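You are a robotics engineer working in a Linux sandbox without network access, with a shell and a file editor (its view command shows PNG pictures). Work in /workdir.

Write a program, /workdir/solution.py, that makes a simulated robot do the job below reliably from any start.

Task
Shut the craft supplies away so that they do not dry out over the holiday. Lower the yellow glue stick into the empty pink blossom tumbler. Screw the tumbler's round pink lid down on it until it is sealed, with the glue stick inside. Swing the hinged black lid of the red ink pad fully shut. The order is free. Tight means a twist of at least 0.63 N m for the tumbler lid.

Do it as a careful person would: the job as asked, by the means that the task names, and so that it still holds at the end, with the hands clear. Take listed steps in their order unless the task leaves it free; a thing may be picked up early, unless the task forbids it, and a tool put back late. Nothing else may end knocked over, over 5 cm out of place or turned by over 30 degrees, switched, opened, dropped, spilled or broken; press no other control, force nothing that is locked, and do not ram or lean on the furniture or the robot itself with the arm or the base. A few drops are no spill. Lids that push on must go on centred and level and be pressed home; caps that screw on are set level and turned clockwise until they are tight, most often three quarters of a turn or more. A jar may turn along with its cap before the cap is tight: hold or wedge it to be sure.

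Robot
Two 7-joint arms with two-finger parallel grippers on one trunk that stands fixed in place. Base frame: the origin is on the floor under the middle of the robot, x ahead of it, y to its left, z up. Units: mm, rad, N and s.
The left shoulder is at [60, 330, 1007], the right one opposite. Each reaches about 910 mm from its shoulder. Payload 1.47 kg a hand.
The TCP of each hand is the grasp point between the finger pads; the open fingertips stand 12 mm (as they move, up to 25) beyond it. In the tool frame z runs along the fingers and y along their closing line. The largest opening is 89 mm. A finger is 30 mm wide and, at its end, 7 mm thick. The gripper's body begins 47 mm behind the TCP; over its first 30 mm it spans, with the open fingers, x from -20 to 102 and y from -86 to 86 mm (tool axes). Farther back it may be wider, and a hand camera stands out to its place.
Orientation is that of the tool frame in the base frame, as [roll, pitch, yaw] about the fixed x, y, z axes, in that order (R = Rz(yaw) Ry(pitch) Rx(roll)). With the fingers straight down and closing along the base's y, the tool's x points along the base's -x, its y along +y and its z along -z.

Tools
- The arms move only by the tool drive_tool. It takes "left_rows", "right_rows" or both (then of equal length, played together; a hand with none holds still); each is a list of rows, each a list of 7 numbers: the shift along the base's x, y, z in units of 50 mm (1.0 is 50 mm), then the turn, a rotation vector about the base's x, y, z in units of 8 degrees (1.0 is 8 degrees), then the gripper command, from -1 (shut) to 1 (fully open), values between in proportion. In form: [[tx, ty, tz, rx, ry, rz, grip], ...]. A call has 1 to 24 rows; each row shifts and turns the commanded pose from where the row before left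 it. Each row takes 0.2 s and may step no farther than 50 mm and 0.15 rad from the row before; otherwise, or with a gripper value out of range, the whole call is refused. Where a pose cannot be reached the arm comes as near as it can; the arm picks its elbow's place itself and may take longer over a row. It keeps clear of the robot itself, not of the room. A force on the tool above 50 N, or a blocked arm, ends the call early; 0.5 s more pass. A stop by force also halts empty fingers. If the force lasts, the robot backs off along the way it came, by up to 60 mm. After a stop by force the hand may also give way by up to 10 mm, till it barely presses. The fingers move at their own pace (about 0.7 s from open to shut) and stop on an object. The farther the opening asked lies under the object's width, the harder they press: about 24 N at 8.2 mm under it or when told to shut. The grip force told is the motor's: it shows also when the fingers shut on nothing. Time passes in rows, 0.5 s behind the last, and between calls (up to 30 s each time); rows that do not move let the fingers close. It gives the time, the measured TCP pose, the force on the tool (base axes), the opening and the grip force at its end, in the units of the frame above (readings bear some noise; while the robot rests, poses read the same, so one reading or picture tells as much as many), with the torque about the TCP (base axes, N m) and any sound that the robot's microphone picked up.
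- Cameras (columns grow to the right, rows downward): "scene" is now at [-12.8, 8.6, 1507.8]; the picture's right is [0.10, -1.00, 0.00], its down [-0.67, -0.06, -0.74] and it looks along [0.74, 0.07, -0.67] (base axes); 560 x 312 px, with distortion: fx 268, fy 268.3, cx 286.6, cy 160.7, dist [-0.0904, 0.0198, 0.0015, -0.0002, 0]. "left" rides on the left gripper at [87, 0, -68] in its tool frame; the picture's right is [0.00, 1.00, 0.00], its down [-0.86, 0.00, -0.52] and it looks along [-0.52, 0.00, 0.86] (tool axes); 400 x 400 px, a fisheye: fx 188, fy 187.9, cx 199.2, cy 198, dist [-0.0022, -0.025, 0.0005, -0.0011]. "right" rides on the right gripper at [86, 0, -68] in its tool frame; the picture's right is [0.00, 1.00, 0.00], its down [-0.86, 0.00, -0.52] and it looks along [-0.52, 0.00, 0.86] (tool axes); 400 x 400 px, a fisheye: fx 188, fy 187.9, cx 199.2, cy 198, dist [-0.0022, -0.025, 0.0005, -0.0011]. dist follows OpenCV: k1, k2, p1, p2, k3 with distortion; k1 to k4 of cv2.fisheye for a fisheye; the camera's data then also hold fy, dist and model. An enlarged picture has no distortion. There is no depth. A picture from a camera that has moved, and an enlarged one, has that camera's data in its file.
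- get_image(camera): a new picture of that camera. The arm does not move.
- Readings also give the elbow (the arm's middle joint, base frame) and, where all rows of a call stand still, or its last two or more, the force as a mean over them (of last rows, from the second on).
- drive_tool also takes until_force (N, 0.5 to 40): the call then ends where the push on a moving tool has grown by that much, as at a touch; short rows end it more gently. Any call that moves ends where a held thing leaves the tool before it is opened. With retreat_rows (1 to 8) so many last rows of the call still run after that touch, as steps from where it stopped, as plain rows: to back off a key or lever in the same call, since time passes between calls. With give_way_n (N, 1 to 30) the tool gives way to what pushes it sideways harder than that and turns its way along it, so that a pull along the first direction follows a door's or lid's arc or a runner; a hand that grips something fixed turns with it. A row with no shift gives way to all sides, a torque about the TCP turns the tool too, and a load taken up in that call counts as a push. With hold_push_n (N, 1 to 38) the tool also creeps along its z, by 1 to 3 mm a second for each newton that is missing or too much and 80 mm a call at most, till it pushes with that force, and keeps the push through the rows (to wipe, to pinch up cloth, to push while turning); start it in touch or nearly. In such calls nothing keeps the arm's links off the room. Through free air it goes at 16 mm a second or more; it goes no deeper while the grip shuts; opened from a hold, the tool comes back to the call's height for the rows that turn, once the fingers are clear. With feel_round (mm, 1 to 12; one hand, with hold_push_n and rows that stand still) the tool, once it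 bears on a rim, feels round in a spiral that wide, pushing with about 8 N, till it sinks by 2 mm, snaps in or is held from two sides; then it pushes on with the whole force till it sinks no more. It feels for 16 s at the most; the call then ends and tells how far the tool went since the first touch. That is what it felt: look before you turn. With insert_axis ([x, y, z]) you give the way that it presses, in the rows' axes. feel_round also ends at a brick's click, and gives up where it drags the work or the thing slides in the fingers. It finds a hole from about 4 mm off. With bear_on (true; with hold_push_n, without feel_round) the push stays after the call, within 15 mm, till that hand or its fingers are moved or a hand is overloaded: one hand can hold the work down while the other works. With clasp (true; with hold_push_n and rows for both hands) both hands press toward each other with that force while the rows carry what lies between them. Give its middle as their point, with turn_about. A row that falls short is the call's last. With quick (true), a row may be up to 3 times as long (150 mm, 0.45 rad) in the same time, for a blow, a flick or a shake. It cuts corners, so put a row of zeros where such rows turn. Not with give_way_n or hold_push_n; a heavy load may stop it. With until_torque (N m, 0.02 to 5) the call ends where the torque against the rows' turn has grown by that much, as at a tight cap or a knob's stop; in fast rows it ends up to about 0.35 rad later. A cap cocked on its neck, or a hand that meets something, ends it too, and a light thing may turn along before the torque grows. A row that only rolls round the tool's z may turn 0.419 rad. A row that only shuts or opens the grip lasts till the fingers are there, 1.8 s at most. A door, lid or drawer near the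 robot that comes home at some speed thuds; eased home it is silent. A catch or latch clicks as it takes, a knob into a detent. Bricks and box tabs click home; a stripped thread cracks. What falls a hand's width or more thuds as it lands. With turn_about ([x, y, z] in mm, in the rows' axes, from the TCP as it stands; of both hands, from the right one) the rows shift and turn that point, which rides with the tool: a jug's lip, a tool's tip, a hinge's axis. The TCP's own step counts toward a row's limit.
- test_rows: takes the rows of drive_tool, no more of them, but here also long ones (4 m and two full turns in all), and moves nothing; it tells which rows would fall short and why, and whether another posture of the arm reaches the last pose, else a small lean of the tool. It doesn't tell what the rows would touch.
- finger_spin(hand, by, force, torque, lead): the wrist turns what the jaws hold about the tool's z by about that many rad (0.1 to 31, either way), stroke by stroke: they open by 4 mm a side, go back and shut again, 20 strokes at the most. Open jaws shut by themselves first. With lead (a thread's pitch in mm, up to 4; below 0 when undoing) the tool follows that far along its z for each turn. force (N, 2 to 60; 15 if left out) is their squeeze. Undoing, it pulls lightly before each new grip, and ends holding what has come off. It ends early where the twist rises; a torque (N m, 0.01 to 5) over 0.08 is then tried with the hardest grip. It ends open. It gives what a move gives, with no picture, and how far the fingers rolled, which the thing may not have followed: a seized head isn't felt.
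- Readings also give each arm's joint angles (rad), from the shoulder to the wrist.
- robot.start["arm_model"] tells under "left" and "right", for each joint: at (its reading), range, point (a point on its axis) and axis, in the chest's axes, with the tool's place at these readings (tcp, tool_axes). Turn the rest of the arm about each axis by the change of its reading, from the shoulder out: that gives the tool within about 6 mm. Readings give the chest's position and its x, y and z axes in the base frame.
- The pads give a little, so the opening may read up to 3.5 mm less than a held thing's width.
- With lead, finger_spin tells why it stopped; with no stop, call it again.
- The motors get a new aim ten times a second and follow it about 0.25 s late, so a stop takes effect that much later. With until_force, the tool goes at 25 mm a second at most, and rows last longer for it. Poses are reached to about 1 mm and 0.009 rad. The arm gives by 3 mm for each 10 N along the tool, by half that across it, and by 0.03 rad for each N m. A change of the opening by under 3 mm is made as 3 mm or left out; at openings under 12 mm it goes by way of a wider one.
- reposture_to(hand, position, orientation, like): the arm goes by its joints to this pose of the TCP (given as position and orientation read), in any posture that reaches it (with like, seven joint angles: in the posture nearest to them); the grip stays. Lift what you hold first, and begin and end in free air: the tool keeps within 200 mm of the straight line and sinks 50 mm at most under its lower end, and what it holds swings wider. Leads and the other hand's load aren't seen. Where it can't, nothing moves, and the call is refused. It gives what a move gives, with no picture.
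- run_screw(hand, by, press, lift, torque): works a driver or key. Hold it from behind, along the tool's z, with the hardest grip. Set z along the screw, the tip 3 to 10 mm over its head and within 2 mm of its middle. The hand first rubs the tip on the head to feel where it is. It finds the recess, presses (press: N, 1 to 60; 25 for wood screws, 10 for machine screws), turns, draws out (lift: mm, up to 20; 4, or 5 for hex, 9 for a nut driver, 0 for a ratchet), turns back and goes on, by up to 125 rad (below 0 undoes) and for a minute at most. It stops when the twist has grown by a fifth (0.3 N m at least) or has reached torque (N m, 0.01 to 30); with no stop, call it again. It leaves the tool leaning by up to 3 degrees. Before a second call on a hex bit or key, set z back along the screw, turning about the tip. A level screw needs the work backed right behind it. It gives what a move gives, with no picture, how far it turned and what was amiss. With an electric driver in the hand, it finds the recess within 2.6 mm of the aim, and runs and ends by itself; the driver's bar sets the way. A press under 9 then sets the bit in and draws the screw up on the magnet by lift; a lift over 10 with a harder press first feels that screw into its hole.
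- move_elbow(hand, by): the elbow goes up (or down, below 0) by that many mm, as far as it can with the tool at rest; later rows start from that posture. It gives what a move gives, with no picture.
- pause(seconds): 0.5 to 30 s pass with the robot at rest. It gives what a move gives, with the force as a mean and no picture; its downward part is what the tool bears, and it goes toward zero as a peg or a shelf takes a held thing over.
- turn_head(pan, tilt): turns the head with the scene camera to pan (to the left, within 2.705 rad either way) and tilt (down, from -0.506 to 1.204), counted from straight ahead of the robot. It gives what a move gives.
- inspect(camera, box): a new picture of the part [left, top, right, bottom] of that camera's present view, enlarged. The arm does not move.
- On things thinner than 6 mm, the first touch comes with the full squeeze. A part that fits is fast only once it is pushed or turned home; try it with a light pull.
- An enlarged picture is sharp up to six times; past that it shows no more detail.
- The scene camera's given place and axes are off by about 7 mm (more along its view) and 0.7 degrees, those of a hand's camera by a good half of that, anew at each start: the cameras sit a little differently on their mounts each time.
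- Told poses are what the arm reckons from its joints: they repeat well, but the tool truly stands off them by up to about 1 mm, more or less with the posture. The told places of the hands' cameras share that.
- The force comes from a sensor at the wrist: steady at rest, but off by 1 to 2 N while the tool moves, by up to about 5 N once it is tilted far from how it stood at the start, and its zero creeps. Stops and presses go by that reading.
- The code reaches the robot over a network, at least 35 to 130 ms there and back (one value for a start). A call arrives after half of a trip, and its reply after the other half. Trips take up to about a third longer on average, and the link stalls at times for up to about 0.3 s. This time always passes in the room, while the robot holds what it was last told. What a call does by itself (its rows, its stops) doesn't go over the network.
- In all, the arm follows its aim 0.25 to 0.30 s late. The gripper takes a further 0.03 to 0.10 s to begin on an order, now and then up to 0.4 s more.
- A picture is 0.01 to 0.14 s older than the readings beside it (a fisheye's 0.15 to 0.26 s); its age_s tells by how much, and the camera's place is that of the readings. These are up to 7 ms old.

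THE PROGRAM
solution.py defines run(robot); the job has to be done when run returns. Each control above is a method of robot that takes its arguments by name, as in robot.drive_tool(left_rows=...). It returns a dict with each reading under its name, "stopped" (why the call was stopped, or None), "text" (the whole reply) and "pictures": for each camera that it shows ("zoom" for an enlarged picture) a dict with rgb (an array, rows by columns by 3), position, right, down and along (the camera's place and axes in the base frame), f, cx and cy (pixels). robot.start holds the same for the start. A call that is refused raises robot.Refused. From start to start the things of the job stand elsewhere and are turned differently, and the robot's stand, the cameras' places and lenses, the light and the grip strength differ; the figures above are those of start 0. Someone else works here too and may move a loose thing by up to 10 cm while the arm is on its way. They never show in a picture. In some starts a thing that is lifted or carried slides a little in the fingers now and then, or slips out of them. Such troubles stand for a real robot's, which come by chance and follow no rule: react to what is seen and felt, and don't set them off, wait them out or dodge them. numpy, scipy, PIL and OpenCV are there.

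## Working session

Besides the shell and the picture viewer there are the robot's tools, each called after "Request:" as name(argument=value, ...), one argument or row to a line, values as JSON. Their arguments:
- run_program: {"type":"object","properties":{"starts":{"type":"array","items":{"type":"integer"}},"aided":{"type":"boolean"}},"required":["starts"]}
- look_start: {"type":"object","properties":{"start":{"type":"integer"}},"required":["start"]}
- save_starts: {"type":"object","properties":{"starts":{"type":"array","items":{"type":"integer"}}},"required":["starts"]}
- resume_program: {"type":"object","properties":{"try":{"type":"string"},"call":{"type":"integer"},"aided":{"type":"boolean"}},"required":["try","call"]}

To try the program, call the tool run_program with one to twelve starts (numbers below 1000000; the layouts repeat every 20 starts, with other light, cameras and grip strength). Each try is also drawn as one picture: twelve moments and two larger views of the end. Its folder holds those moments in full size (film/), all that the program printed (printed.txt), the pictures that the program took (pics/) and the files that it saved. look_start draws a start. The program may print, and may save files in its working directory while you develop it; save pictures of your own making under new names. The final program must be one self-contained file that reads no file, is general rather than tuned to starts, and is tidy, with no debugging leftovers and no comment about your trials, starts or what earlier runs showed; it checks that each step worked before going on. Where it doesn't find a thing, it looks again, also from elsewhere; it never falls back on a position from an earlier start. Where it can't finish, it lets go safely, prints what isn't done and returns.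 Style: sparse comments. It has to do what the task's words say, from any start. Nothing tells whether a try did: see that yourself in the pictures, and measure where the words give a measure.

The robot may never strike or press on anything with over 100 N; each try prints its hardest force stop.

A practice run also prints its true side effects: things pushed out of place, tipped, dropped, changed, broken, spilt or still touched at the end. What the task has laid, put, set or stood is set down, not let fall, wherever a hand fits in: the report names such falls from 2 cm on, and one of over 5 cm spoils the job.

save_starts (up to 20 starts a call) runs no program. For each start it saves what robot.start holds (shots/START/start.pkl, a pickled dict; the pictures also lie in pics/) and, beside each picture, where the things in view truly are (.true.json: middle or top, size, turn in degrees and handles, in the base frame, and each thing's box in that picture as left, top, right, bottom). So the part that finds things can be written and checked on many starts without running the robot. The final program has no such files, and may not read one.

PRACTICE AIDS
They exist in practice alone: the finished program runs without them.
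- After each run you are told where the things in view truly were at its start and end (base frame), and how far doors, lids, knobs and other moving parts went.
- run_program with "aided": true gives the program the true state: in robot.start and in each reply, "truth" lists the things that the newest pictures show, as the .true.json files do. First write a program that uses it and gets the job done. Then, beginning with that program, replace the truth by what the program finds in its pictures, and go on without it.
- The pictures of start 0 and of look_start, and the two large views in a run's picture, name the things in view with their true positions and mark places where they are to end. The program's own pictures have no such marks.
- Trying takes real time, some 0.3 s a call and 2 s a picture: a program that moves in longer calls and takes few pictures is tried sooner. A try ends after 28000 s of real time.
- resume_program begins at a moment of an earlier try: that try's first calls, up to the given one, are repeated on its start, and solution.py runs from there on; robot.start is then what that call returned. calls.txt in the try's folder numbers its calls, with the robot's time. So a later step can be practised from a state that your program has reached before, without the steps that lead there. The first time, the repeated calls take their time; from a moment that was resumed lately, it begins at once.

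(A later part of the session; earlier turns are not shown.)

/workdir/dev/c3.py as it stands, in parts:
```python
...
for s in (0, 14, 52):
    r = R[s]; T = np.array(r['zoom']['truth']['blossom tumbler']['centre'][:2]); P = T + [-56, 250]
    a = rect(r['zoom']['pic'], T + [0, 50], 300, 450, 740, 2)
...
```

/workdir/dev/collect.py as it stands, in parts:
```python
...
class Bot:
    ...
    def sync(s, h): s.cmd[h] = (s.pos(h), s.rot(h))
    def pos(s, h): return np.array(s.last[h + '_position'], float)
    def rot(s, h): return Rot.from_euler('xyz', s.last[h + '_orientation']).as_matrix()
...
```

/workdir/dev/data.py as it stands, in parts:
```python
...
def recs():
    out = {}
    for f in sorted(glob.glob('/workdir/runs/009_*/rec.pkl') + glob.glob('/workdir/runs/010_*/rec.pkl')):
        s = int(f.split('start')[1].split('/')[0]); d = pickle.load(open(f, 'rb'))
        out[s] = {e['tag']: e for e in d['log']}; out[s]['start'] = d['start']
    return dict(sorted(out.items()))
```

View /workdir/pics/a.png

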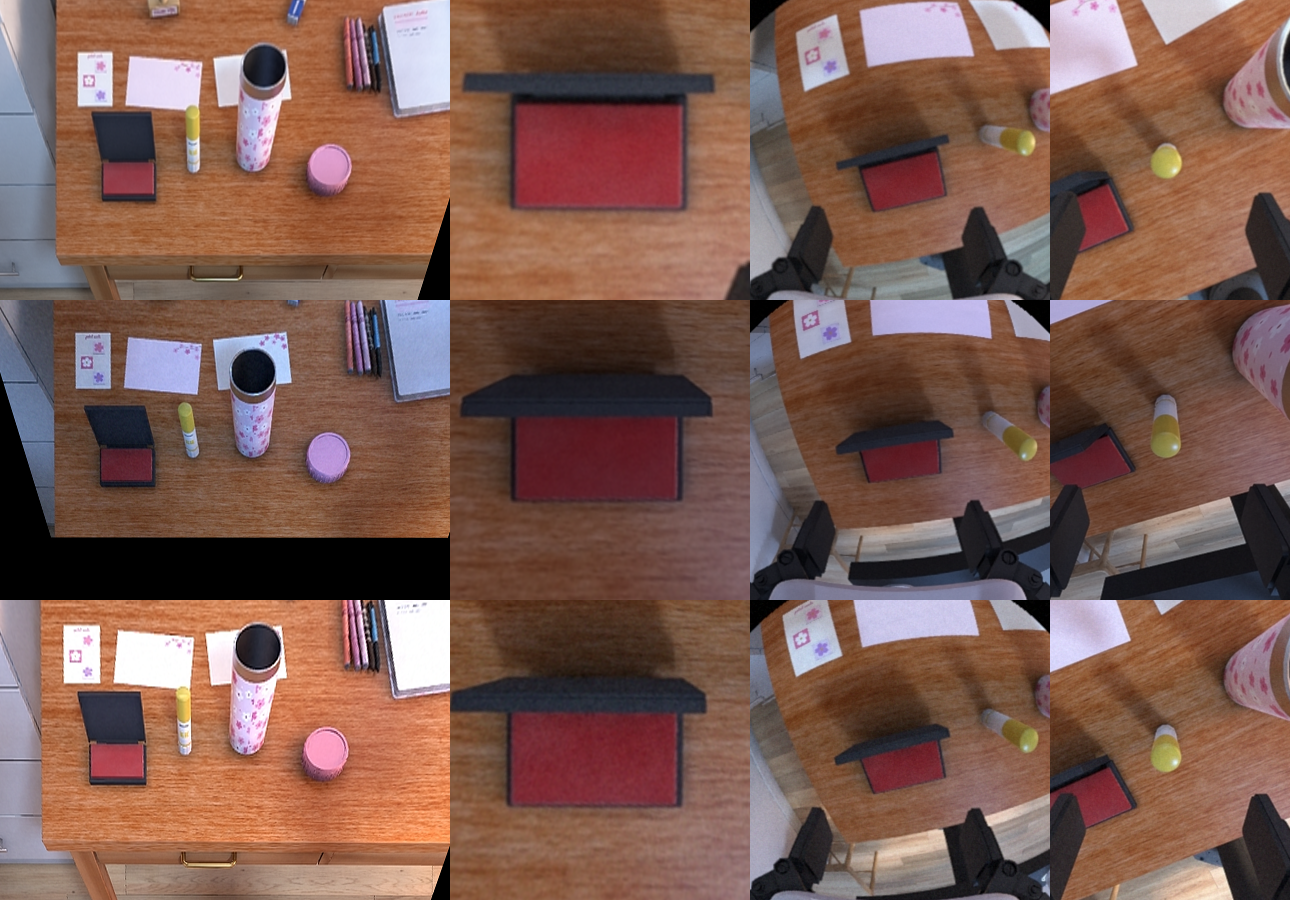

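```bash
cd /workdir && cat > dev/p1_vision.py <<'EOF'
"""Stow the glue stick in the tumbler, screw the lid tight and shut the ink pad."""
from collections import namedtuple

import cv2
import numpy as np
from scipy.optimize import least_squares
from scipy.spatial.transform import Rotation

DESK = 740.0
RIM_Z, RIM_R, MOUTH_R = DESK + 142, 39.0, 36.0
LID_H, LID_R = 23.0, 43.3
STICK_H, STICK_R = 97.0, 12.5
PAD_HINGE, PAD_TOP = 37.0, DESK + 18.5
TIGHT = 0.63

Sight = namedtuple('Sight', 'kind xy yaw score')


def heading(angle):
    return np.array([np.cos(angle), np.sin(angle)])


def angle_of(v):
    return float(np.arctan2(v[1], v[0]))


def wrap(angle):
    return (angle + np.pi) % (2 * np.pi) - np.pi


def ramp(x, zero, one):
    return np.clip((x - zero) / (one - zero), 0, 1)


def ring(r0, r1):
    p = np.mgrid[-r1:r1 + 0.1, -r1:r1 + 0.1].reshape(2, -1).T
    r = np.hypot(*p.T)
    return p[(r >= r0) & (r <= r1)]


def patch(x0, x1, y0, y1):
    """Points of a rectangle and of its mirror image across the x axis."""
    p = np.mgrid[x0:x1 + 0.1, y0:y1 + 0.1].reshape(2, -1).T
    return np.vstack([p, p * [1, -1]])


def lid_slices(foot):
    return [('pink', foot + 14, ring(0, 39)), ('-pink', foot + 13, ring(50, 58))]


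# A shape is a list of level slices (colour, height over the desk, points); '-' negates.
SHAPES = {
    'tumbler': [('dark', 142, ring(0, 35)), ('-dark', 142, ring(38, 48)),
                ('pale dark', 30, ring(0, 24)), ('pale dark', 80, ring(0, 28))],
    'lid': lid_slices(0),
    'capped': lid_slices(130) + [('pale pink', 30, ring(0, 24)), ('pale pink', 80, ring(0, 28))],
    'stick': [('yellow', 94, ring(0, 10)), ('yellow', 58, ring(0, 10)),
              ('pale yellow', 30, ring(0, 8)), ('pale yellow', 6, ring(0, 8)),
              ('-yellow', 76, ring(30, 36))],
    'lying': [('yellow', 13, patch(8, 46, 0, 10)), ('pale', 13, patch(-44, -4, 0, 9)),
              ('-yellow', 13, np.vstack([patch(8, 56, 15, 20), patch(52, 58, 0, 15)]))],
    'pad': [('red', 14, patch(-31, 5, 0, 49)), ('-red', 14, patch(-40, -33, 0, 50)),
            ('-red', 14, patch(-31, 20, 52, 59)), ('dark', 45, patch(42, 45, 0, 52)),
            ('dark', 72, patch(47, 50, 0, 52))],
    'shut': [('dark', 15, patch(-34, 34, 0, 53)), ('-dark', 10, patch(-34, 34, 60, 68)),
             ('-dark', 10, np.vstack([patch(-54, -46, 0, 53), patch(46, 54, 0, 53)]))],
}
TURNED = ('lying', 'pad', 'shut')


class View:
    """One picture with its camera and soft colour masks."""

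    def __init__(self, pic, tool=np.eye(3), mount=np.zeros(6)):
        self.pic, self.tool = pic, tool
        self.place, self.axes = self.camera(mount)
        log = np.log(cv2.GaussianBlur(pic['rgb'].astype(np.float32), (0, 0), 0.7) + 6)
        a, b, v = log[..., 0] - log[..., 1], log[..., 2] - log[..., 1], log.mean(axis=2)
        wood = (abs(a - 0.47) < 0.2) & (abs(b + 0.36) < 0.22)
        if wood.mean() > 0.03:
            a, b = a - np.median(a[wood]) + 0.45, b - np.median(b[wood]) - 0.32
            v = v - np.median(v[wood])
        else:
            v = v - np.median(v)
        dark = np.maximum(ramp(v, -0.8, -1.1) * ramp(a, 0.7, 0.5),
                          ramp(v, 0.1, -0.2) * ramp(a, 0.2, 0.1) * ramp(b, -0.25, -0.15))
        self.blue, self.light = b, v
        self.masks = {
            'dark': dark,
            'wood': ramp(abs(a - 0.45), 0.27, 0.2) * ramp(abs(b + 0.32), 0.28, 0.2) * (1 - dark),
            'pink': ramp(b, 0.0, 0.12) * ramp(a, 0.12, 0.22) * ramp(a, 0.85, 0.7) * (1 - dark),
            'pale': ramp(b, -0.16, -0.06) * ramp(a, 0.6, 0.45) * ramp(v, -0.4, -0.1),
            'yellow': ramp(a + b, -0.12, -0.28) * ramp(a, -0.2, -0.1) * ramp(v, -1.0, -0.7),
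            'red': ramp(a, 0.62, 0.78) * ramp(b, -0.2, -0.05),
        }

    def camera(self, mount):
        """Place and axes of the camera, corrected by its error on the tool."""
        axes = np.array([self.pic[k] for k in ('right', 'down', 'along')], float)
        turn = Rotation.from_rotvec(self.tool @ mount[3:]).as_matrix()
        return np.array(self.pic['position']) + self.tool @ mount[:3], axes @ turn.T

    def sample(self, image, xy, z):
        """The image's values at points of a level plane; NaN outside the picture."""
        pic = self.pic
        p = np.concatenate([xy, np.full(xy.shape[:-1] + (1,), z)], axis=-1)
        x, y, depth = np.moveaxis((p - self.place) @ self.axes.T, -1, 0)
        off = np.hypot(x, y) + 1e-9
        if pic.get('model') == 'fisheye':
            t = np.arctan2(off, depth)
            gain = t * np.polyval([*pic['dist'][::-1], 1], t * t) / off
            gain[t > 1.03] = np.nan
        else:
            gain = 1 / np.where(depth > 1, depth, np.nan)
        u = np.nan_to_num(pic['f'] * x * gain + pic['cx'], nan=-9).astype(np.float32)
        w = np.nan_to_num(pic.get('fy', pic['f']) * y * gain + pic['cy'], nan=-9).astype(np.float32)
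        return cv2.remap(image, u, w, cv2.INTER_LINEAR, borderValue=np.nan)

    def colour(self, names, xy, z):
        mask = np.minimum(sum(self.masks[n] for n in names.lstrip('-').split()), 1)
        seen = self.sample(mask, xy, z)
        return np.nan_to_num(1 - seen if names[0] == '-' else seen)

    def find(self, kind, centre, half, cell=2.0, yaws=None):
        """The best match of a shape within `half` of `centre`."""
        rim = int(84 / cell)
        span = [np.arange(-(n := int(h / cell) + rim), n + 1) * cell for h in np.broadcast_to(half, 2)]
        grid = np.stack(np.meshgrid(*span, indexing='ij'), axis=-1) + centre
        planes = [self.colour(colour, grid, DESK + z) for colour, z, _ in SHAPES[kind]]
        coarse = yaws is None and kind in TURNED
        if yaws is None:
            yaws = np.radians(np.arange(-180, 180, 12)) if coarse else [0.0]
        best = None
        for yaw in yaws:
            turn = np.array([heading(yaw), heading(yaw + np.pi / 2)])
            score = 1.0
            for plane, (_, _, points) in zip(planes, SHAPES[kind]):
                cells = np.round(points @ turn / cell).astype(int)
                n = abs(cells).max()
                kernel = np.zeros((2 * n + 1, 2 * n + 1), np.float32)
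                np.add.at(kernel, tuple((cells + n).T), 1 / len(cells))
                score = score * (0.05 + 0.95 * cv2.filter2D(plane, -1, kernel))
            score = cv2.GaussianBlur(score, (0, 0), 2 / cell)[rim:-rim, rim:-rim]
            i, j = np.unravel_index(score.argmax(), score.shape)
            if best is None or score[i, j] > best.score:
                best = Sight(kind, grid[i + rim, j + rim], float(yaw), float(score[i, j]))
        if coarse:
            return self.find(kind, best.xy, 10, 2.0, best.yaw + np.radians(np.arange(-10, 11, 2)))
        return best

    def outline(self, sight):
        """Rays (camera axes) to the edge of the tumbler's mouth or of the lid."""
        low, high, radius = CIRCLES[sight.kind]
        angles = np.linspace(0, 2 * np.pi, 90, endpoint=False)
        out = np.c_[np.cos(angles), np.sin(angles)]
        foot = (self.place[:2] - sight.xy) * (high - low) / (self.place[2] - low)
        expected = radius + np.maximum(out @ foot, 0)
        steps = np.arange(-9, 9.01, 0.25)
        xy = sight.xy + out[:, None] * (expected[:, None] + steps)[..., None]
        if sight.kind == 'tumbler':
            profile, least = np.exp(self.sample(self.light, xy, high)), 0.25
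        else:
            profile, least = -self.sample(self.blue, xy, high), 0.15
        rise = np.nan_to_num(profile[:, 6:] - profile[:, :-6])
        rows, peak = np.arange(len(rise)), rise.argmax(axis=1)
        weight = np.maximum(rise - 0.6 * rise[rows, peak, None], 0) + 1e-9
        weight *= abs(np.arange(rise.shape[1]) - peak[:, None]) < 8
        edge = sight.xy + out * (expected + weight @ steps[3:-3] / weight.sum(axis=1))[:, None]
        rays = np.c_[edge, np.full(len(edge), high)] - self.place
        return rays[rise[rows, peak] > least] @ self.axes.T


# Lowest and highest level and the radius of the cylinder that makes each outline.
CIRCLES = {'tumbler': (RIM_Z, RIM_Z, MOUTH_R),
           'lid': (DESK + 1, DESK + 19, LID_R),
           'capped': (RIM_Z - 9, RIM_Z + 9, LID_R)}


def fit_circle(looks, sight, mount, calibrate=False):
    """Centre of a round thing from (view, rays) pairs, and on request the camera's mount.

    Also returns the smallest share of outline that agrees in any of the views."""
    low, high, radius = CIRCLES[sight.kind]

    def misses(x):
        found = []
        for view, rays in looks:
            place, axes = view.camera(x[2:] if calibrate else mount)
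            d = rays @ axes
            slope = d[:, :2] / d[:, 2:]
            off = place[:2] - slope * place[2] - x[:2]
            z = np.clip(-(off * slope).sum(axis=1) / ((slope ** 2).sum(axis=1) + 1e-9), low, high)
            found.append(np.linalg.norm(off + slope * z[:, None], axis=1) - radius)
        return found

    def residuals(x):
        if calibrate:
            return np.concatenate(misses(x) + [x[2:] / [4, 4, 4, 0.007, 0.007, 0.007]])
        return np.concatenate([m - x[2] for m in misses(x)] + [0.1 * x[2:]])

    x = np.r_[sight.xy, mount if calibrate else 0.0]
    for scale in (3.0, 0.6):
        x = least_squares(residuals, x, loss='cauchy', f_scale=scale, x_scale='jac').x
    slack = 0.0 if calibrate else x[2]
    agree = min((abs(m - slack) < 1.0).sum() / 90 for m in misses(x))
    return x[:2], (x[2:] if calibrate else mount), agree
EOF
cat > dev/t1.py <<'EOF'
import sys, time; sys.path.insert(0,'dev')
from p1_vision import *; from data import recs
np.set_printoptions(linewidth=200, precision=1, suppress=True)
R = recs()
def f(s, t): return f'{s.kind[:5]} {s.score:.2f} {s.xy - t}' + (f' {np.degrees(s.yaw):.0f}' if s.kind in TURNED else '')
for s, r in R.items():
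    T = np.array(r['zoom']['truth']['blossom tumbler']['centre'][:2])
    S, L, P = T+[-20,120], T+[-40,-150], T+[-56,250]
    t0 = time.time(); v = View(r['zoom']['pic'])
    print(s, 'scene', ' | '.join(f(v.find(k, [680, 0], (260, 480), 4.0), t) for k, t in (('tumbler',T),('lid',L),('stick',S),('pad',P),('lying',S),('capped',T),('shut',P))), round(time.time()-t0,1))
for s, r in R.items():
    T = np.array(r['zoom']['truth']['blossom tumbler']['centre'][:2])
    S, L, P = T+[-20,120], T+[-40,-150], T+[-56,250]
    T2 = np.array(r['rim']['truth']['blossom tumbler']['centre'][:2])
    print(s, 'hand ', ' | '.join(f(View(r[tag]['pic']).find(k, t0, 130), t) for tag, k, t0, t in (('rim','tumbler',T,T2),('lid','lid',L,L),('stick','stick',S,S),('stick','lying',S,S),('pad','pad',P,P),('pad','shut',P,P),('pad','tumbler',P,P),('rim','capped',T,T))))
EOF
python3 dev/t1.py
```

```text
0 scene tumbl 0.92 [-14.  -4.] | lid 0.88 [-14.  -2.] | stick 0.61 [-10.  -8.] | pad 0.83 [-16.  -8.] -2 | lying 0.73 [84. -4.] -178 | cappe 0.17 [-50.   4.] | shut 0.84 [72.  0.] -180 1.0
3 scene tumbl 0.81 [-24.   2.] | lid 0.95 [-24.   8.] | stick 0.78 [-20.   2.] | pad 0.87 [-22.   2.] -2 | lying 0.73 [14.  6.] 6 | cappe 0.14 [-60.   6.] | shut 0.93 [56. 12.] -176 0.9
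11 scene tumbl 0.88 [6. 6.] | lid 0.84 [6. 4.] | stick 0.63 [6. 6.] | pad 0.85 [-2.  4.] -2 | lying 0.68 [110.  16.] -172 | cappe 0.17 [-30.  14.] | shut 0.60 [90. 16.] -178 1.0
14 scene tumbl 0.86 [14. -4.] | lid 0.92 [18. -2.] | stick 0.83 [18. -4.] | pad 0.88 [16. -6.] -2 | lying 0.79 [50.  2.] 10 | cappe 0.16 [ -78. -140.] | shut 0.89 [94.  6.] -174 1.0
21 scene tumbl 0.48 [-26.   2.] | lid 0.91 [-26.   8.] | stick 0.60 [-18.   2.] | pad 0.85 [-18.   4.] -2 | lying 0.70 [76.  4.] -174 | cappe 0.37 [-46.  14.] | shut 0.82 [70.  8.] -180 1.0
28 scene tumbl 0.57 [  0. -10.] | lid 0.87 [-4. -8.] | stick 0.63 [ 4. -6.] | pad 0.85 [-4. -8.] -2 | lying 0.71 [94. 10.] -172 | cappe 0.28 [-24.  -6.] | shut 0.78 [82.  6.] -176 1.0
38 scene tumbl 0.82 [ 6. -6.] | lid 0.92 [ 6. -4.] | stick 0.76 [ 6. -2.] | pad 0.87 [-2. -6.] 2 | lying 0.71 [36. -6.] -4 | cappe 0.14 [-26.   6.] | shut 0.96 [76.  0.] -176 1.0
47 scene tumbl 0.83 [-10. -10.] | lid 0.90 [ -6. -12.] | stick 0.81 [ -2. -14.] | pad 0.84 [ -4. -14.] -2 | lying 0.71 [ 86. -18.] -178 | cappe 0.19 [-42.  -2.] | shut 0.95 [ 78. -10.] -180 1.0
52 scene tumbl 0.88 [24.  4.] | lid 0.85 [20.  6.] | stick 0.69 [28. 12.] | pad 0.87 [20. 14.] -2 | lying 0.68 [132.  14.] -178 | cappe 0.17 [-16.  16.] | shut 0.73 [ 244. -262.] -122 1.0
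66 scene tumbl 0.83 [ 6. -2.] | lid 0.89 [2. 0.] | stick 0.79 [10.  2.] | pad 0.89 [6. 4.] -2 | lying 0.67 [98. 10.] -176 | cappe 0.16 [-26.   6.] | shut 0.79 [92. 14.] -176 1.0
0 hand  tumbl 0.95 [-2.  0.] | lid 1.00 [-4.  2.] | stick 0.93 [-4.  4.] | lying 0.05 [2. 0.] 148 | pad 0.76 [0. 2.] 0 | shut 0.32 [-130. -114.] -50 | tumbl 0.39 [-128. -114.] | cappe 0.09 [130. -22.]
3 hand  tumbl 0.75 [-2.  4.] | lid 0.99 [-2.  4.] | stick 0.78 [-2.  2.] | lying 0.46 [-18.  12.] 152 | pad 0.80 [4. 2.] 0 | shut 0.40 [30.  4.] -146 | tumbl 0.36 [-126.  -22.] | cappe 0.07 [18. 12.]
11 hand  tumbl 0.94 [-36.  35.] | lid 1.00 [2. 2.] | stick 0.86 [0. 0.] | lying 0.08 [4. 0.] 158 | pad 0.80 [4. 0.] 0 | shut 0.39 [-140.  -86.] -146 | tumbl 0.41 [-58. -64.] | cappe 0.08 [130. -22.]
14 hand  tumbl 0.73 [-4. -6.] | lid 0.87 [-8. -4.] | stick 0.75 [0. 2.] | lying 0.47 [-14.  10.] 154 | pad 0.81 [4. 2.] 2 | shut 0.38 [30.  8.] -146 | tumbl 0.40 [-118. -130.] | cappe 0.09 [18. 12.]
21 hand  tumbl 0.88 [0. 4.] | lid 0.99 [0. 0.] | stick 0.98 [ 0. -2.] | lying 0.51 [  0. -32.] 94 | pad 0.78 [ 4. -2.] 0 | shut 0.34 [48.  2.] -34 | tumbl 0.24 [-104. -106.] | cappe 0.11 [ -16. -102.]
28 hand  tumbl 0.95 [-28. -42.] | lid 1.00 [-2.  0.] | stick 0.70 [0. 0.] | lying 0.51 [-10.   6.] 164 | pad 0.68 [2. 0.] 0 | shut 0.37 [30.  0.] -34 | tumbl 0.50 [-130.   34.] | cappe 0.09 [130. -22.]
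38 hand  tumbl 0.88 [ 0. -2.] | lid 0.97 [-2. -2.] | stick 0.81 [-2.  0.] | lying 0.45 [-18.  14.] 142 | pad 0.79 [2. 0.] 0 | shut 0.37 [30.  8.] -146 | tumbl 0.43 [ -56. -112.] | cappe 0.08 [22.  6.]
47 hand  tumbl 0.85 [0. 4.] | lid 0.93 [-2.  4.] | stick 0.74 [-2.  4.] | lying 0.27 [-2.  4.] 146 | pad 0.78 [4. 2.] 0 | shut 0.36 [32.  6.] -146 | tumbl 0.41 [ -82. -116.] | cappe 0.08 [24. 10.]
52 hand  tumbl 0.94 [4. 0.] | lid 1.00 [ 2. -2.] | stick 0.72 [-4.  6.] | lying 0.21 [-4.  6.] 150 | pad 0.79 [0. 4.] 0 | shut 0.33 [32.  2.] -32 | tumbl 0.36 [-118. -128.] | cappe 0.10 [-10. -96.]
66 hand  tumbl 0.39 [2. 1.] | lid 0.91 [-4.  0.] | stick 0.77 [0. 2.] | lying 0.51 [-34. -18.] 62 | pad 0.84 [4. 2.] 0 | shut 0.36 [34. -4.] -32 | tumbl 0.42 [-18. -64.] | cappe 0.14 [-26.  42.]
```

```bash
cd /workdir && cat > dev/t2.py <<'EOF'
import sys, time; sys.path.insert(0,'dev')
from p1_vision import *; from data import recs
np.set_printoptions(linewidth=200, precision=2, suppress=True)
R = recs()
def parts(v, s):
    turn = np.array([heading(s.yaw), heading(s.yaw+np.pi/2)])
    return np.array([v.colour(c, (p@turn + s.xy)[None][:, :30000], DESK+z).mean() for c,z,p in SHAPES[s.kind]])
ims=[]
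for s, r in R.items():
    T = np.array(r['zoom']['truth']['blossom tumbler']['centre'][:2]); S = T+[-20,120]
    v = View(r['zoom']['pic']); h = View(r['stick']['pic']); g = View(r['rim']['pic'])
    print(s, parts(v, v.find('tumbler', T, 60)), parts(v, v.find('stick', S, 60)), parts(h, h.find('stick', S, 60)), parts(g, g.find('tumbler', T, 130)))
    if s in (21, 28, 52):
        m = v.masks
        col = m['wood'][...,None]*[90,50,0] + m['dark'][...,None]*[0,0,200] + m['yellow'][...,None]*[255,255,0] + m['red'][...,None]*[255,0,0] + m['pale'][...,None]*[0,200,120] + m['pink'][...,None]*[255,0,130]
        ims.append(np.hstack([v.pic['rgb'], np.clip(col,0,255).astype(np.uint8)]))
cv2.imwrite('pics/a.png', np.vstack(ims)[..., ::-1])
EOF
python3 dev/t2.py
```

```text
0 [0.94 1.   1.   1.  ] [0.91 0.96 0.82 1.   0.99] [0.98 1.   1.   1.   1.  ] [0.98 1.   1.   1.  ]
3 [0.88 1.   1.   0.94] [0.94 1.   0.93 0.99 1.  ] [0.95 1.   0.88 1.   1.  ] [0.94 1.   0.87 0.93]
11 [0.94 1.   0.99 1.  ] [0.88 1.   0.81 0.97 0.96] [0.96 1.   1.   0.97 1.  ] [0.98 1.   1.   1.  ]
14 [0.99 1.   1.   0.91] [0.98 1.   0.93 1.   1.  ] [0.93 0.99 0.87 1.   1.  ] [1.   0.96 0.85 0.93]
21 [0.47 1.   0.98 0.99] [0.86 0.99 0.78 1.   0.98] [0.99 1.   1.   1.   1.  ] [0.98 0.94 1.   1.  ]
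28 [0.6  1.   1.   0.98] [0.79 1.   0.85 1.   0.98] [0.94 1.   0.83 0.91 1.  ] [0.99 1.   1.   1.  ]
38 [0.99 0.99 0.99 0.9 ] [0.98 1.   0.95 0.97 1.  ] [0.97 0.99 0.89 1.   1.  ] [0.99 1.   0.95 0.98]
47 [0.96 1.   0.98 0.93] [0.97 0.98 0.93 1.   0.99] [0.94 1.   0.98 0.86 1.  ] [1.   0.99 0.93 0.97]
52 [0.97 0.98 0.98 0.98] [0.93 1.   0.86 1.   0.96] [0.92 1.   0.99 0.84 1.  ] [0.97 1.   1.   1.  ]
66 [0.96 1.   0.98 0.92] [0.97 1.   0.92 0.99 0.99] [0.95 1.   0.9  0.98 1.  ] [0.74 0.83 0.89 0.68]
```

View /workdir/pics/a.png

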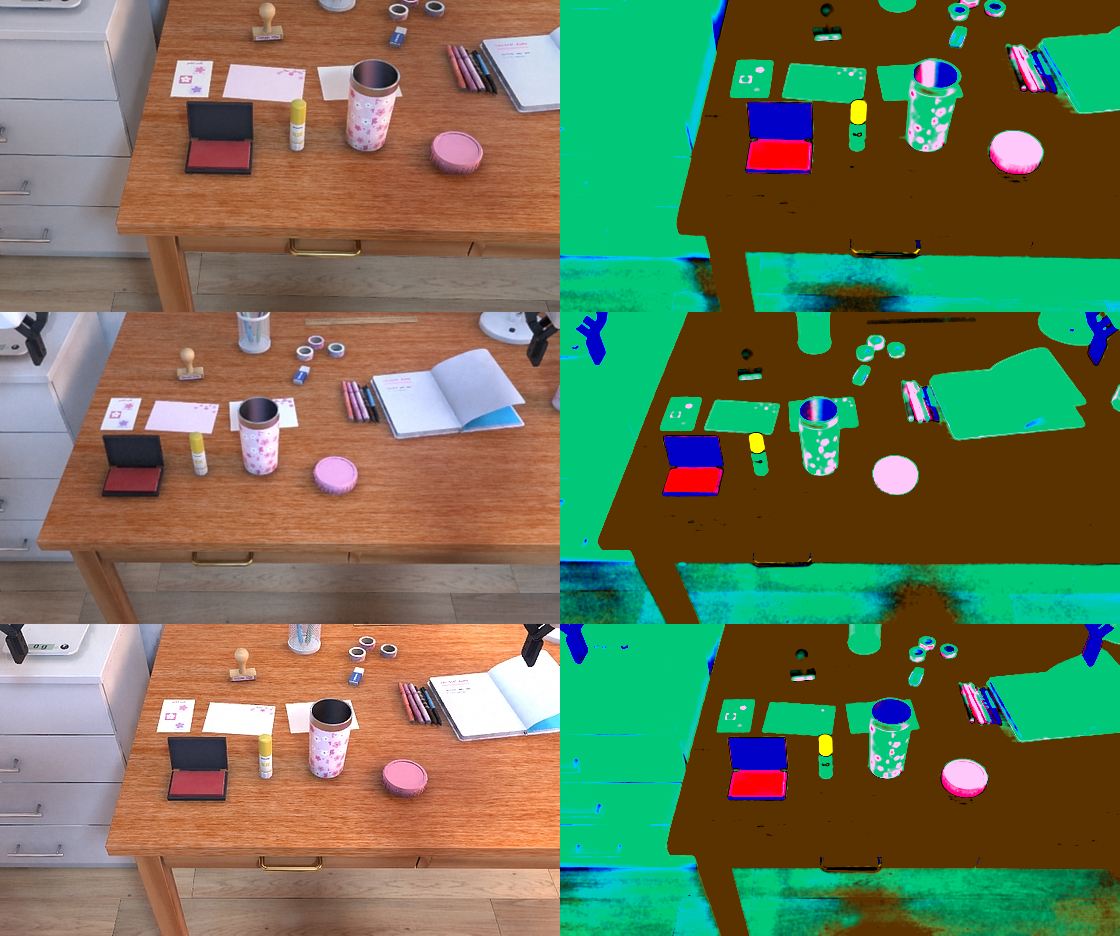

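```bash
cd /workdir && python3 - <<'EOF'
s = open('dev/p1_vision.py').read()
a = s.index('def lid_slices'); b = s.index('class View')
s = s[:a] + '''# A level slice of a shape: its colours ('-' for none of them), its height over the desk,
# its points, and the share of them that makes a full match.
Slice = namedtuple('Slice', 'colours height points share', defaults=(1.0,))
BLOSSOMS = [Slice('pale pink', 8, ring(0, 28)), Slice('pale pink', 90, ring(0, 33)),
            Slice('pink', 50, ring(0, 30), 0.15), Slice('-pale pink', 0, ring(40, 50), 0.7)]
ON_TOP = [Slice('pink', 146, ring(0, 39)), Slice('-pink', 146, ring(50, 58))]
SHAPES = {
    'tumbler': BLOSSOMS + [Slice('dark', 142, ring(0, 35), 0.4)],
    'capped tumbler': BLOSSOMS + ON_TOP,
    'mouth': [Slice('dark', 142, ring(0, 35)), Slice('-dark', 142, ring(38, 48))],
    'cap': ON_TOP,
    'lid': [Slice('pink', 14, ring(0, 39)), Slice('-pink', 13, ring(50, 58))],
    'stick': [Slice('yellow', 92, ring(0, 10)), Slice('yellow', 58, ring(0, 10)),
              Slice('pale yellow', 30, ring(0, 8), 0.85), Slice('pale yellow', 6, ring(0, 8)),
              Slice('-yellow', 76, ring(30, 36))],
    'lying stick': [Slice('yellow', 13, patch(6, 46, 0, 10)),
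                    Slice('pale', 13, patch(-44, -4, 0, 9), 0.85),
                    Slice('-yellow', 13, np.vstack([patch(6, 56, 15, 20), patch(52, 58, 0, 15)])),
                    Slice('-pale', 13, patch(-44, 40, 17, 22))],
    'pad': [Slice('red', 14, patch(-31, 5, 0, 49)), Slice('-red', 14, patch(-40, -33, 0, 50)),
            Slice('-red', 14, patch(-31, 20, 52, 59)), Slice('dark', 45, patch(42, 45, 0, 52)),
            Slice('dark', 72, patch(47, 50, 0, 52))],
    'shut pad': [Slice('dark', 15, patch(-34, 34, 0, 53)), Slice('-dark', 10, patch(-34, 34, 60, 68)),
                 Slice('-dark red', 10, np.vstack([patch(-58, -46, 0, 53), patch(46, 58, 0, 53)]))],
}
TURNED = ('lying stick', 'pad', 'shut pad')

# Lowest level, highest level and radius of the cylinder that makes each round outline.
CIRCLES = {'mouth': (RIM_Z, RIM_Z, MOUTH_R),
           'lid': (DESK + 1, DESK + 19, LID_R),
           'cap': (RIM_Z - 9, RIM_Z + 9, LID_R)}


''' + s[b:]
a = s.index('# Lowest and highest level and the radius'); b = s.index('def fit_circle')
s = s[:a] + s[b:]
s = s.replace("planes = [self.colour(colour, grid, DESK + z) for colour, z, _ in SHAPES[kind]]", "planes = [self.colour(s.colours, grid, DESK + s.height) for s in SHAPES[kind]]")
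s = s.replace("for plane, (_, _, points) in zip(planes, SHAPES[kind]):", "for plane, part in zip(planes, SHAPES[kind]):")
s = s.replace("np.round(points @ turn / cell)", "np.round(part.points @ turn / cell)")
s = s.replace("score = score * (0.05 + 0.95 * cv2.filter2D(plane, -1, kernel))", "score = score * np.clip(cv2.filter2D(plane, -1, kernel) / part.share, 0.05, 1)")
s = s.replace("if sight.kind == 'tumbler':\n            profile", "if sight.kind == 'mouth':\n            profile")
open('dev/p1_vision.py','w').write(s)
EOF
cat > dev/t1.py <<'EOF'
import sys, time; sys.path.insert(0,'dev')
from p1_vision import *; from data import recs
np.set_printoptions(linewidth=200, precision=1, suppress=True)
R = recs()
def f(s, t): return f'{s.kind[:5]} {s.score:.2f} {(s.xy - t).astype(int)}' + (f' {np.degrees(s.yaw):.0f}' if s.kind in TURNED else '')
for s, r in R.items():
    T = np.array(r['zoom']['truth']['blossom tumbler']['centre'][:2])
    S, L, P = T+[-20,120], T+[-40,-150], T+[-56,250]
    v = View(r['zoom']['pic'])
    print(s, ' | '.join(f(v.find(k, [670, 0], (270, 520), 4.0), t) for k, t in (('tumbler',T),('stick',S),('lying stick',S),('capped tumbler',T),('shut pad',P))), end=' || ')
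    T2 = np.array(r['rim']['truth']['blossom tumbler']['centre'][:2])
    for tag, k, t in (('rim','mouth',T2),('rimz','mouth',T2),('lid','lid',L),('lidz','lid',L)):
        v = View(r[tag]['pic']); g = v.find(k, t, 130)
        xy, m, ag = fit_circle([(v, v.outline(g))], g, np.zeros(6))
        print(xy - t, f'{ag:.2f}', end=' ')
    print()
EOF
python3 dev/t1.py
```

```text
0 tumbl 0.99 [-20  -4] | stick 0.80 [-12  -8] | lying 0.75 [36 -6] 0 | cappe 0.08 [-40   0] | shut  0.79 [74  0] -180 || [-2.1  0.8] 1.00 [-2.5  0.7] 1.00 [-2.5  2.3] 1.00 [-3.3  1.7] 1.00 
3 tumbl 0.90 [-34   6] | stick 0.89 [-18   2] | lying 0.81 [14  6] 6 | cappe 0.06 [-46   6] | shut  0.62 [ 166 -264] -170 || [-0.9  3.7] 0.98 [-1.   3.4] 0.96 [-0.7  3.8] 0.80 [-1.1  3.4] 0.89 
11 tumbl 0.99 [-4  6] | stick 0.76 [4 6] | lying 0.65 [46  8] 6 | cappe 0.08 [-24  10] | shut  0.64 [90 16] -178 || [-35.7  34.5] 1.00 [-25.5  25.3] 1.00 [3.2 2.2] 1.00 [3.  1.8] 1.00 
14 tumbl 0.81 [ 4 -4] | stick 0.89 [16 -4] | lying 0.84 [52  2] 10 | cappe 0.06 [-12  -4] | shut  0.71 [ 194 -254] -102 || [-3.7 -5.4] 1.00 [-4.4 -5.1] 0.98 [-4.7 -2.8] 0.68 [-5.5 -3.4] 0.71 
21 tumbl 0.94 [-28   6] | stick 0.76 [-16   2] | lying 0.69 [24  2] -4 | cappe 0.31 [-32   6] | shut  0.76 [74  8] -180 || [0.7 2.8] 0.91 [0.5 2.5] 0.91 [1.5 0.9] 1.00 [1.5 0.8] 1.00 
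28 tumbl 0.95 [-10 -10] | stick 0.79 [ 2 -6] | lying 0.69 [46  2] 12 | cappe 0.20 [-18 -10] | shut  0.58 [88  8] -176 || [-27.2 -42. ] 1.00 [-23.1 -35.1] 1.00 [-0.1  0.7] 0.78 [-0.4  0.4] 0.86 
38 tumbl 0.87 [-8 -2] | stick 0.90 [ 4 -6] | lying 0.81 [36 -6] -4 | cappe 0.05 [-24   6] | shut  0.73 [ 188 -286] -128 || [ 0.5 -0.9] 1.00 [ 0.1 -1.2] 1.00 [-0.6 -0.4] 0.77 [-0.9 -1. ] 0.87 
47 tumbl 0.90 [-16 -10] | stick 0.88 [  0 -14] | lying 0.79 [ 40 -18] -4 | cappe 0.08 [-32  -6] | shut  0.72 [ 82 -10] -180 || [1.6 4.6] 1.00 [1.4 4.4] 1.00 [1.2 4.9] 0.76 [1.1 4.6] 0.82 
52 tumbl 0.95 [14  8] | stick 0.81 [26 12] | lying 0.66 [64 12] 0 | cappe 0.07 [-6 16] | shut  0.72 [ 240 -260] -122 || [ 3.3 -0.4] 1.00 [ 3.1 -0.6] 1.00 [ 3.2 -0.7] 0.79 [ 3.  -0.9] 0.88 
66 tumbl 0.91 [-4  2] | stick 0.91 [12  2] | lying 0.67 [52  6] 6 | cappe 0.07 [-20   6] | shut  0.72 [ 214 -262] -108 || [-2.3  2.1] 0.79 [-2.4  1.7] 0.83 [-1.4  0.5] 0.82 [-1.4  0.2] 0.89 
```

```bash
cd /workdir && ls dev && cat > dev/t3.py <<'EOF'
import sys, time; sys.path.insert(0,'dev')
from p1_vision import *; from data import recs
np.set_printoptions(linewidth=200, precision=2, suppress=True)
R = recs(); obs = []
for s, r in R.items():
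    T = np.array(r['zoom']['truth']['blossom tumbler']['centre'][:2]); L = T+[-40,-150]
    T2 = np.array(r['rim']['truth']['blossom tumbler']['centre'][:2]); o = []
    for tag, k, t in [('rim','mouth',T2),('lid','lid',L)] + [(f'cal{i}','lid',L) for i in range(6)]:
        if k == 'mouth' and s in (11, 28): continue
        v = View(r[tag]['pic'], r[tag]['pose']['right'][1]); g = v.find(k, t, 30)
        if g.score < 0.75: continue
        o.append((k, t, v, v.outline(g), tag))
    obs.append(o)
def miss(v, rays, m, c, low, high, rad):
    place, axes = v.camera(m); d = rays @ axes; slope = d[:, :2] / d[:, 2:]
    off = place[:2] - slope * place[2] - c
    z = np.clip(-(off * slope).sum(1) / ((slope ** 2).sum(1) + 1e-9), low, high)
    return np.linalg.norm(off + slope * z[:, None], axis=1) - rad
def res(x, split=False):
    out = []
    for i, o in enumerate(obs):
        m = x[4+6*i:10+6*i]
        for k, t, v, rays, tag in o:
            out.append(miss(v, rays, m, t, *((x[0], x[1], x[2]) if k == 'lid' else (882, 882, x[3]))))
        if not split: out.append(m / [4,4,4,.007,.007,.007])
    return out if split else np.concatenate(out)
x = np.r_[741, 759, 43.3, 36, np.zeros(6*len(obs))]
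for sc in (3, .5): x = least_squares(res, x, loss='cauchy', f_scale=sc, x_scale='jac').x
print(x[:4]); print(x[4:].reshape(-1,6) * [1,1,1,57,57,57])
rs = res(x, True); flat = [e for o in obs for e in o]
print([f'{e[4]}:{np.mean(abs(r)<1):.2f}' for e, r in zip(flat, rs)][:24])
k = [i for i, e in enumerate(flat) if e[4] == 'lid' and len(rs[i]) == 90]
print(np.array([rs[i] for i in k]).mean(0)[::3]); print(np.array([rs[i] for i in k]).std(0)[::3])
EOF
python3 dev/t3.py
```

```text
a.py
base.py
c1.py
c2.py
c3.py
collect.py
data.py
k.py
mont.py
p1_vision.py
t1.py
t2.py
[741.48 760.2   44.1   36.21]
[[ 5.64  1.28 -1.46 -0.1  -0.77 -0.35]
 [ 4.03  4.54 -4.97 -0.08 -0.46  0.51]
 [-4.35  2.52 -2.78  0.21  0.38  0.27]
 [ 1.01 -3.55  8.48 -0.41 -0.32 -0.77]
 [-1.22 -0.2   2.87 -0.37 -0.85 -0.21]
 [ 5.99 -1.97 -0.13 -0.89 -1.77 -0.17]
 [-1.03 -2.33  1.94 -0.31 -0.12 -0.4 ]
 [-4.15  2.84  4.35 -0.31 -0.36 -0.43]
 [ 2.05 -2.02 -3.75 -0.14 -0.81 -0.09]
 [-1.36  1.38  7.2   0.28 -0.82 -0.11]]
['rim:0.78', 'lid:0.99', 'cal0:1.00', 'cal1:1.00', 'cal2:0.84', 'cal4:0.48', 'cal5:0.87', 'rim:0.98', 'lid:1.00', 'cal0:0.93', 'cal2:0.54', 'cal3:0.93', 'cal4:0.36', 'cal5:1.00', 'lid:1.00', 'cal0:0.99', 'cal1:0.96', 'cal2:0.90', 'cal4:0.77', 'cal5:0.97', 'rim:0.69', 'lid:0.75', 'cal0:0.58', 'cal1:0.88']
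[-0.59 -0.77 -0.26  0.12  0.32 -0.26 -0.2  -0.41 -0.22  0.01 -0.06 -0.05  0.23  0.36  0.33  0.28  0.13  0.23  0.4   0.11 -0.14 -0.3  -0.35 -0.53 -0.24 -0.23  0.32  0.16  0.02 -0.23]
[0.36 0.38 0.75 0.89 0.46 0.72 0.76 0.82 0.56 0.76 0.6  0.58 0.49 0.39 0.4  0.41 0.42 0.2  0.26 0.13 0.31 0.06 0.28 0.29 0.09 0.13 0.25 0.08 0.07 0.29]
```

```bash
cd /workdir && cat > dev/t4.py <<'EOF'
import sys, time; sys.path.insert(0,'dev')
from p1_vision import *; from data import recs
R = recs(); ims = []
for s, tag in ((0,'lid'),(3,'lid'),(14,'lid'),(28,'lid'),(0,'cal4'),(3,'cal2'),(3,'cal4'),(14,'lidz')):
    r = R[s]; T = np.array(r['zoom']['truth']['blossom tumbler']['centre'][:2]); L = T+[-40,-150]
    v = View(r[tag]['pic']); g = v.find('lid', L, 30); rays = v.outline(g)
    a = np.arange(64, -64, -0.4); X, Y = np.meshgrid(a+g.xy[0], a+g.xy[1], indexing='ij'); G = np.stack([X,Y],-1)
    im = np.nan_to_num(np.dstack([v.sample(v.pic['rgb'][...,c].astype(np.float32), G, 759) for c in range(3)])).astype(np.uint8).copy()
    d = rays @ v.axes; P = v.place[:2] + d[:,:2]/d[:,2:]*(759 - v.place[2])
    for p in P: cv2.circle(im, (int((64-(p[1]-g.xy[1]))/.4), int((64-(p[0]-g.xy[0]))/.4)), 1, (0,255,0), -1)
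    ims.append(im)
cv2.imwrite('pics/a.png', np.vstack([np.hstack(ims[:4]), np.hstack(ims[4:])])[..., ::-1])
EOF
python3 dev/t4.py
```

```text
(no output)
```

View /workdir/pics/a.png

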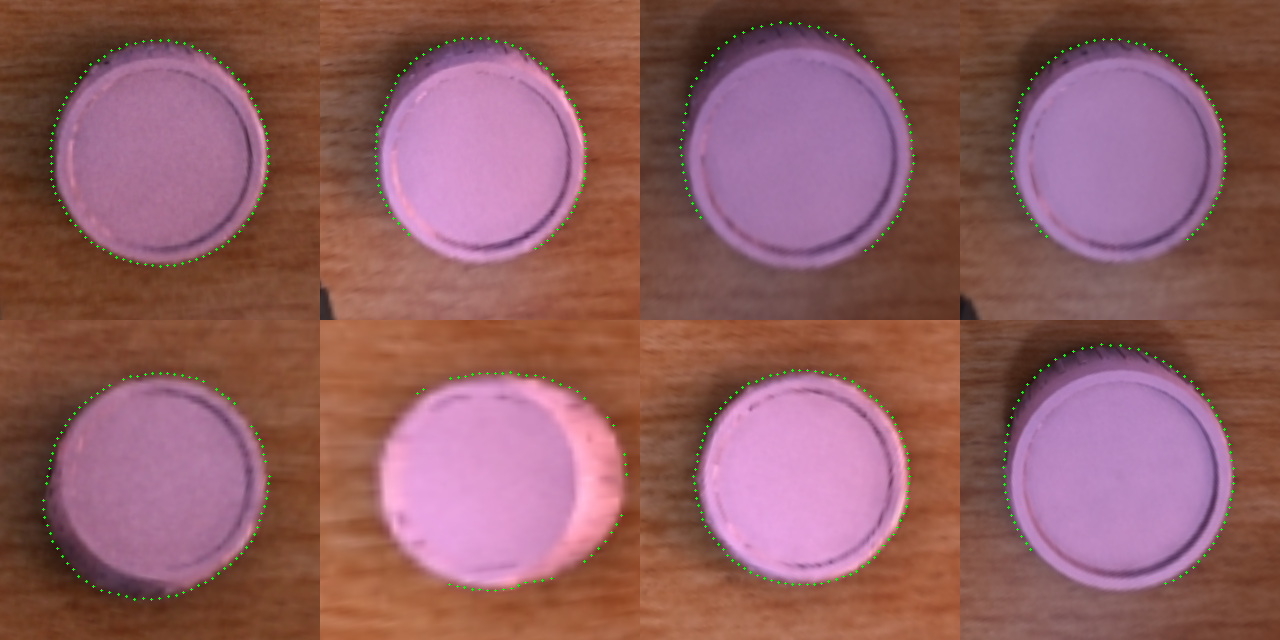

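```bash
cd /workdir && python3 - <<'EOF'
s = open('dev/p1_vision.py').read()
a = s.index("        if sight.kind == 'mouth':\n            profile"); b = s.index('def fit_circle')
s = s[:a] + '''        change = np.nan_to_num(self.sample(self.rgb, xy, high))
        change = np.linalg.norm(change[:, 4:] - change[:, :-4], axis=2)
        if sight.kind == 'mouth':
            profile, least = np.exp(self.sample(self.light, xy, high)), 0.15
        else:
            profile, least = -self.sample(self.blue, xy, high), 0.06
        rise = np.nan_to_num(profile[:, 4:] - profile[:, :-4])
        near = abs(np.arange(rise.shape[1]) - rise.argmax(axis=1)[:, None]) <= 6
        weight = np.maximum(change * near - 0.6 * (change * near).max(axis=1)[:, None], 0) + 1e-9
        edge = sight.xy + out * (expected + weight @ steps[2:-2] / weight.sum(axis=1))[:, None]
        rays = np.c_[edge, np.full(len(edge), high)] - self.place
        return rays[rise.max(axis=1) > least] @ self.axes.T


''' + s[b:]
s = s.replace("        log = np.log(cv2.GaussianBlur(pic['rgb'].astype(np.float32), (0, 0), 0.7) + 6)", "        self.rgb = cv2.GaussianBlur(pic['rgb'].astype(np.float32), (0, 0), 0.7)\n        log = np.log(self.rgb + 6)")
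s = s.replace("borderValue=np.nan)", "borderValue=(np.nan,) * 3)")
open('dev/p1_vision.py','w').write(s)
t = open('dev/t3.py').read()
t = t.replace("[('rim','mouth',T2),('lid','lid',L)] + [(f'cal{i}','lid',L) for i in range(6)]", "[('rimz','mouth',T2),('lidz','lid',L)] + [(f'calz{i}','lid',L) for i in range(6)]").replace("e[4] == 'lid'", "e[4] == 'lidz'")
open('dev/t3.py','w').write(t)
EOF
python3 dev/t3.py
```

```text
[740.06 759.84  42.76  36.01]
[[ 5.17  1.2  -1.69 -0.18 -0.35 -0.04]
 [ 2.26  4.24 -4.91 -0.08  0.07  0.45]
 [-5.08  1.84 -2.9   0.18  0.68  0.08]
 [ 1.34 -4.51  7.56 -1.1  -0.06 -0.24]
 [-3.02 -0.31  2.69 -0.44 -0.25  0.11]
 [ 5.49 -1.87 -0.17 -0.82 -1.45 -0.23]
 [-1.96 -1.59  2.38 -0.06  0.21 -0.33]
 [-5.37  3.24  4.35 -0.18  0.05 -0.17]
 [ 0.46 -1.73 -4.42 -0.05 -0.21 -0.05]
 [-5.03  1.56  6.01  0.28  0.28  0.08]]
['rimz:0.91', 'lidz:0.98', 'calz0:0.91', 'calz1:0.91', 'calz2:0.66', 'calz4:0.99', 'calz5:0.69', 'rimz:0.91', 'lidz:0.83', 'calz0:0.90', 'calz2:0.52', 'calz3:0.94', 'calz4:0.60', 'calz5:1.00', 'lidz:0.72', 'calz0:0.99', 'calz1:0.94', 'calz2:0.78', 'calz4:1.00', 'calz5:0.86', 'rimz:0.94', 'lidz:0.99', 'calz0:0.87', 'calz1:0.31']
[-0.86 -0.97 -0.48 -0.05 -0.04 -0.1  -0.07 -0.24 -0.45 -0.49 -0.41 -0.34 -0.1   0.1   0.22  0.32  0.37 -0.14 -0.08 -0.31  0.   -0.02 -0.12 -0.28 -0.29 -0.29 -0.14 -0.04 -0.28 -0.42]
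[0.84 0.63 0.64 0.81 0.67 0.46 0.62 0.67 0.61 0.45 0.42 0.45 0.46 0.46 0.42 0.44 0.4  1.4  1.42 1.44 0.23 0.18 0.2  0.2  0.25 0.29 0.47 0.54 0.53 0.75]
```

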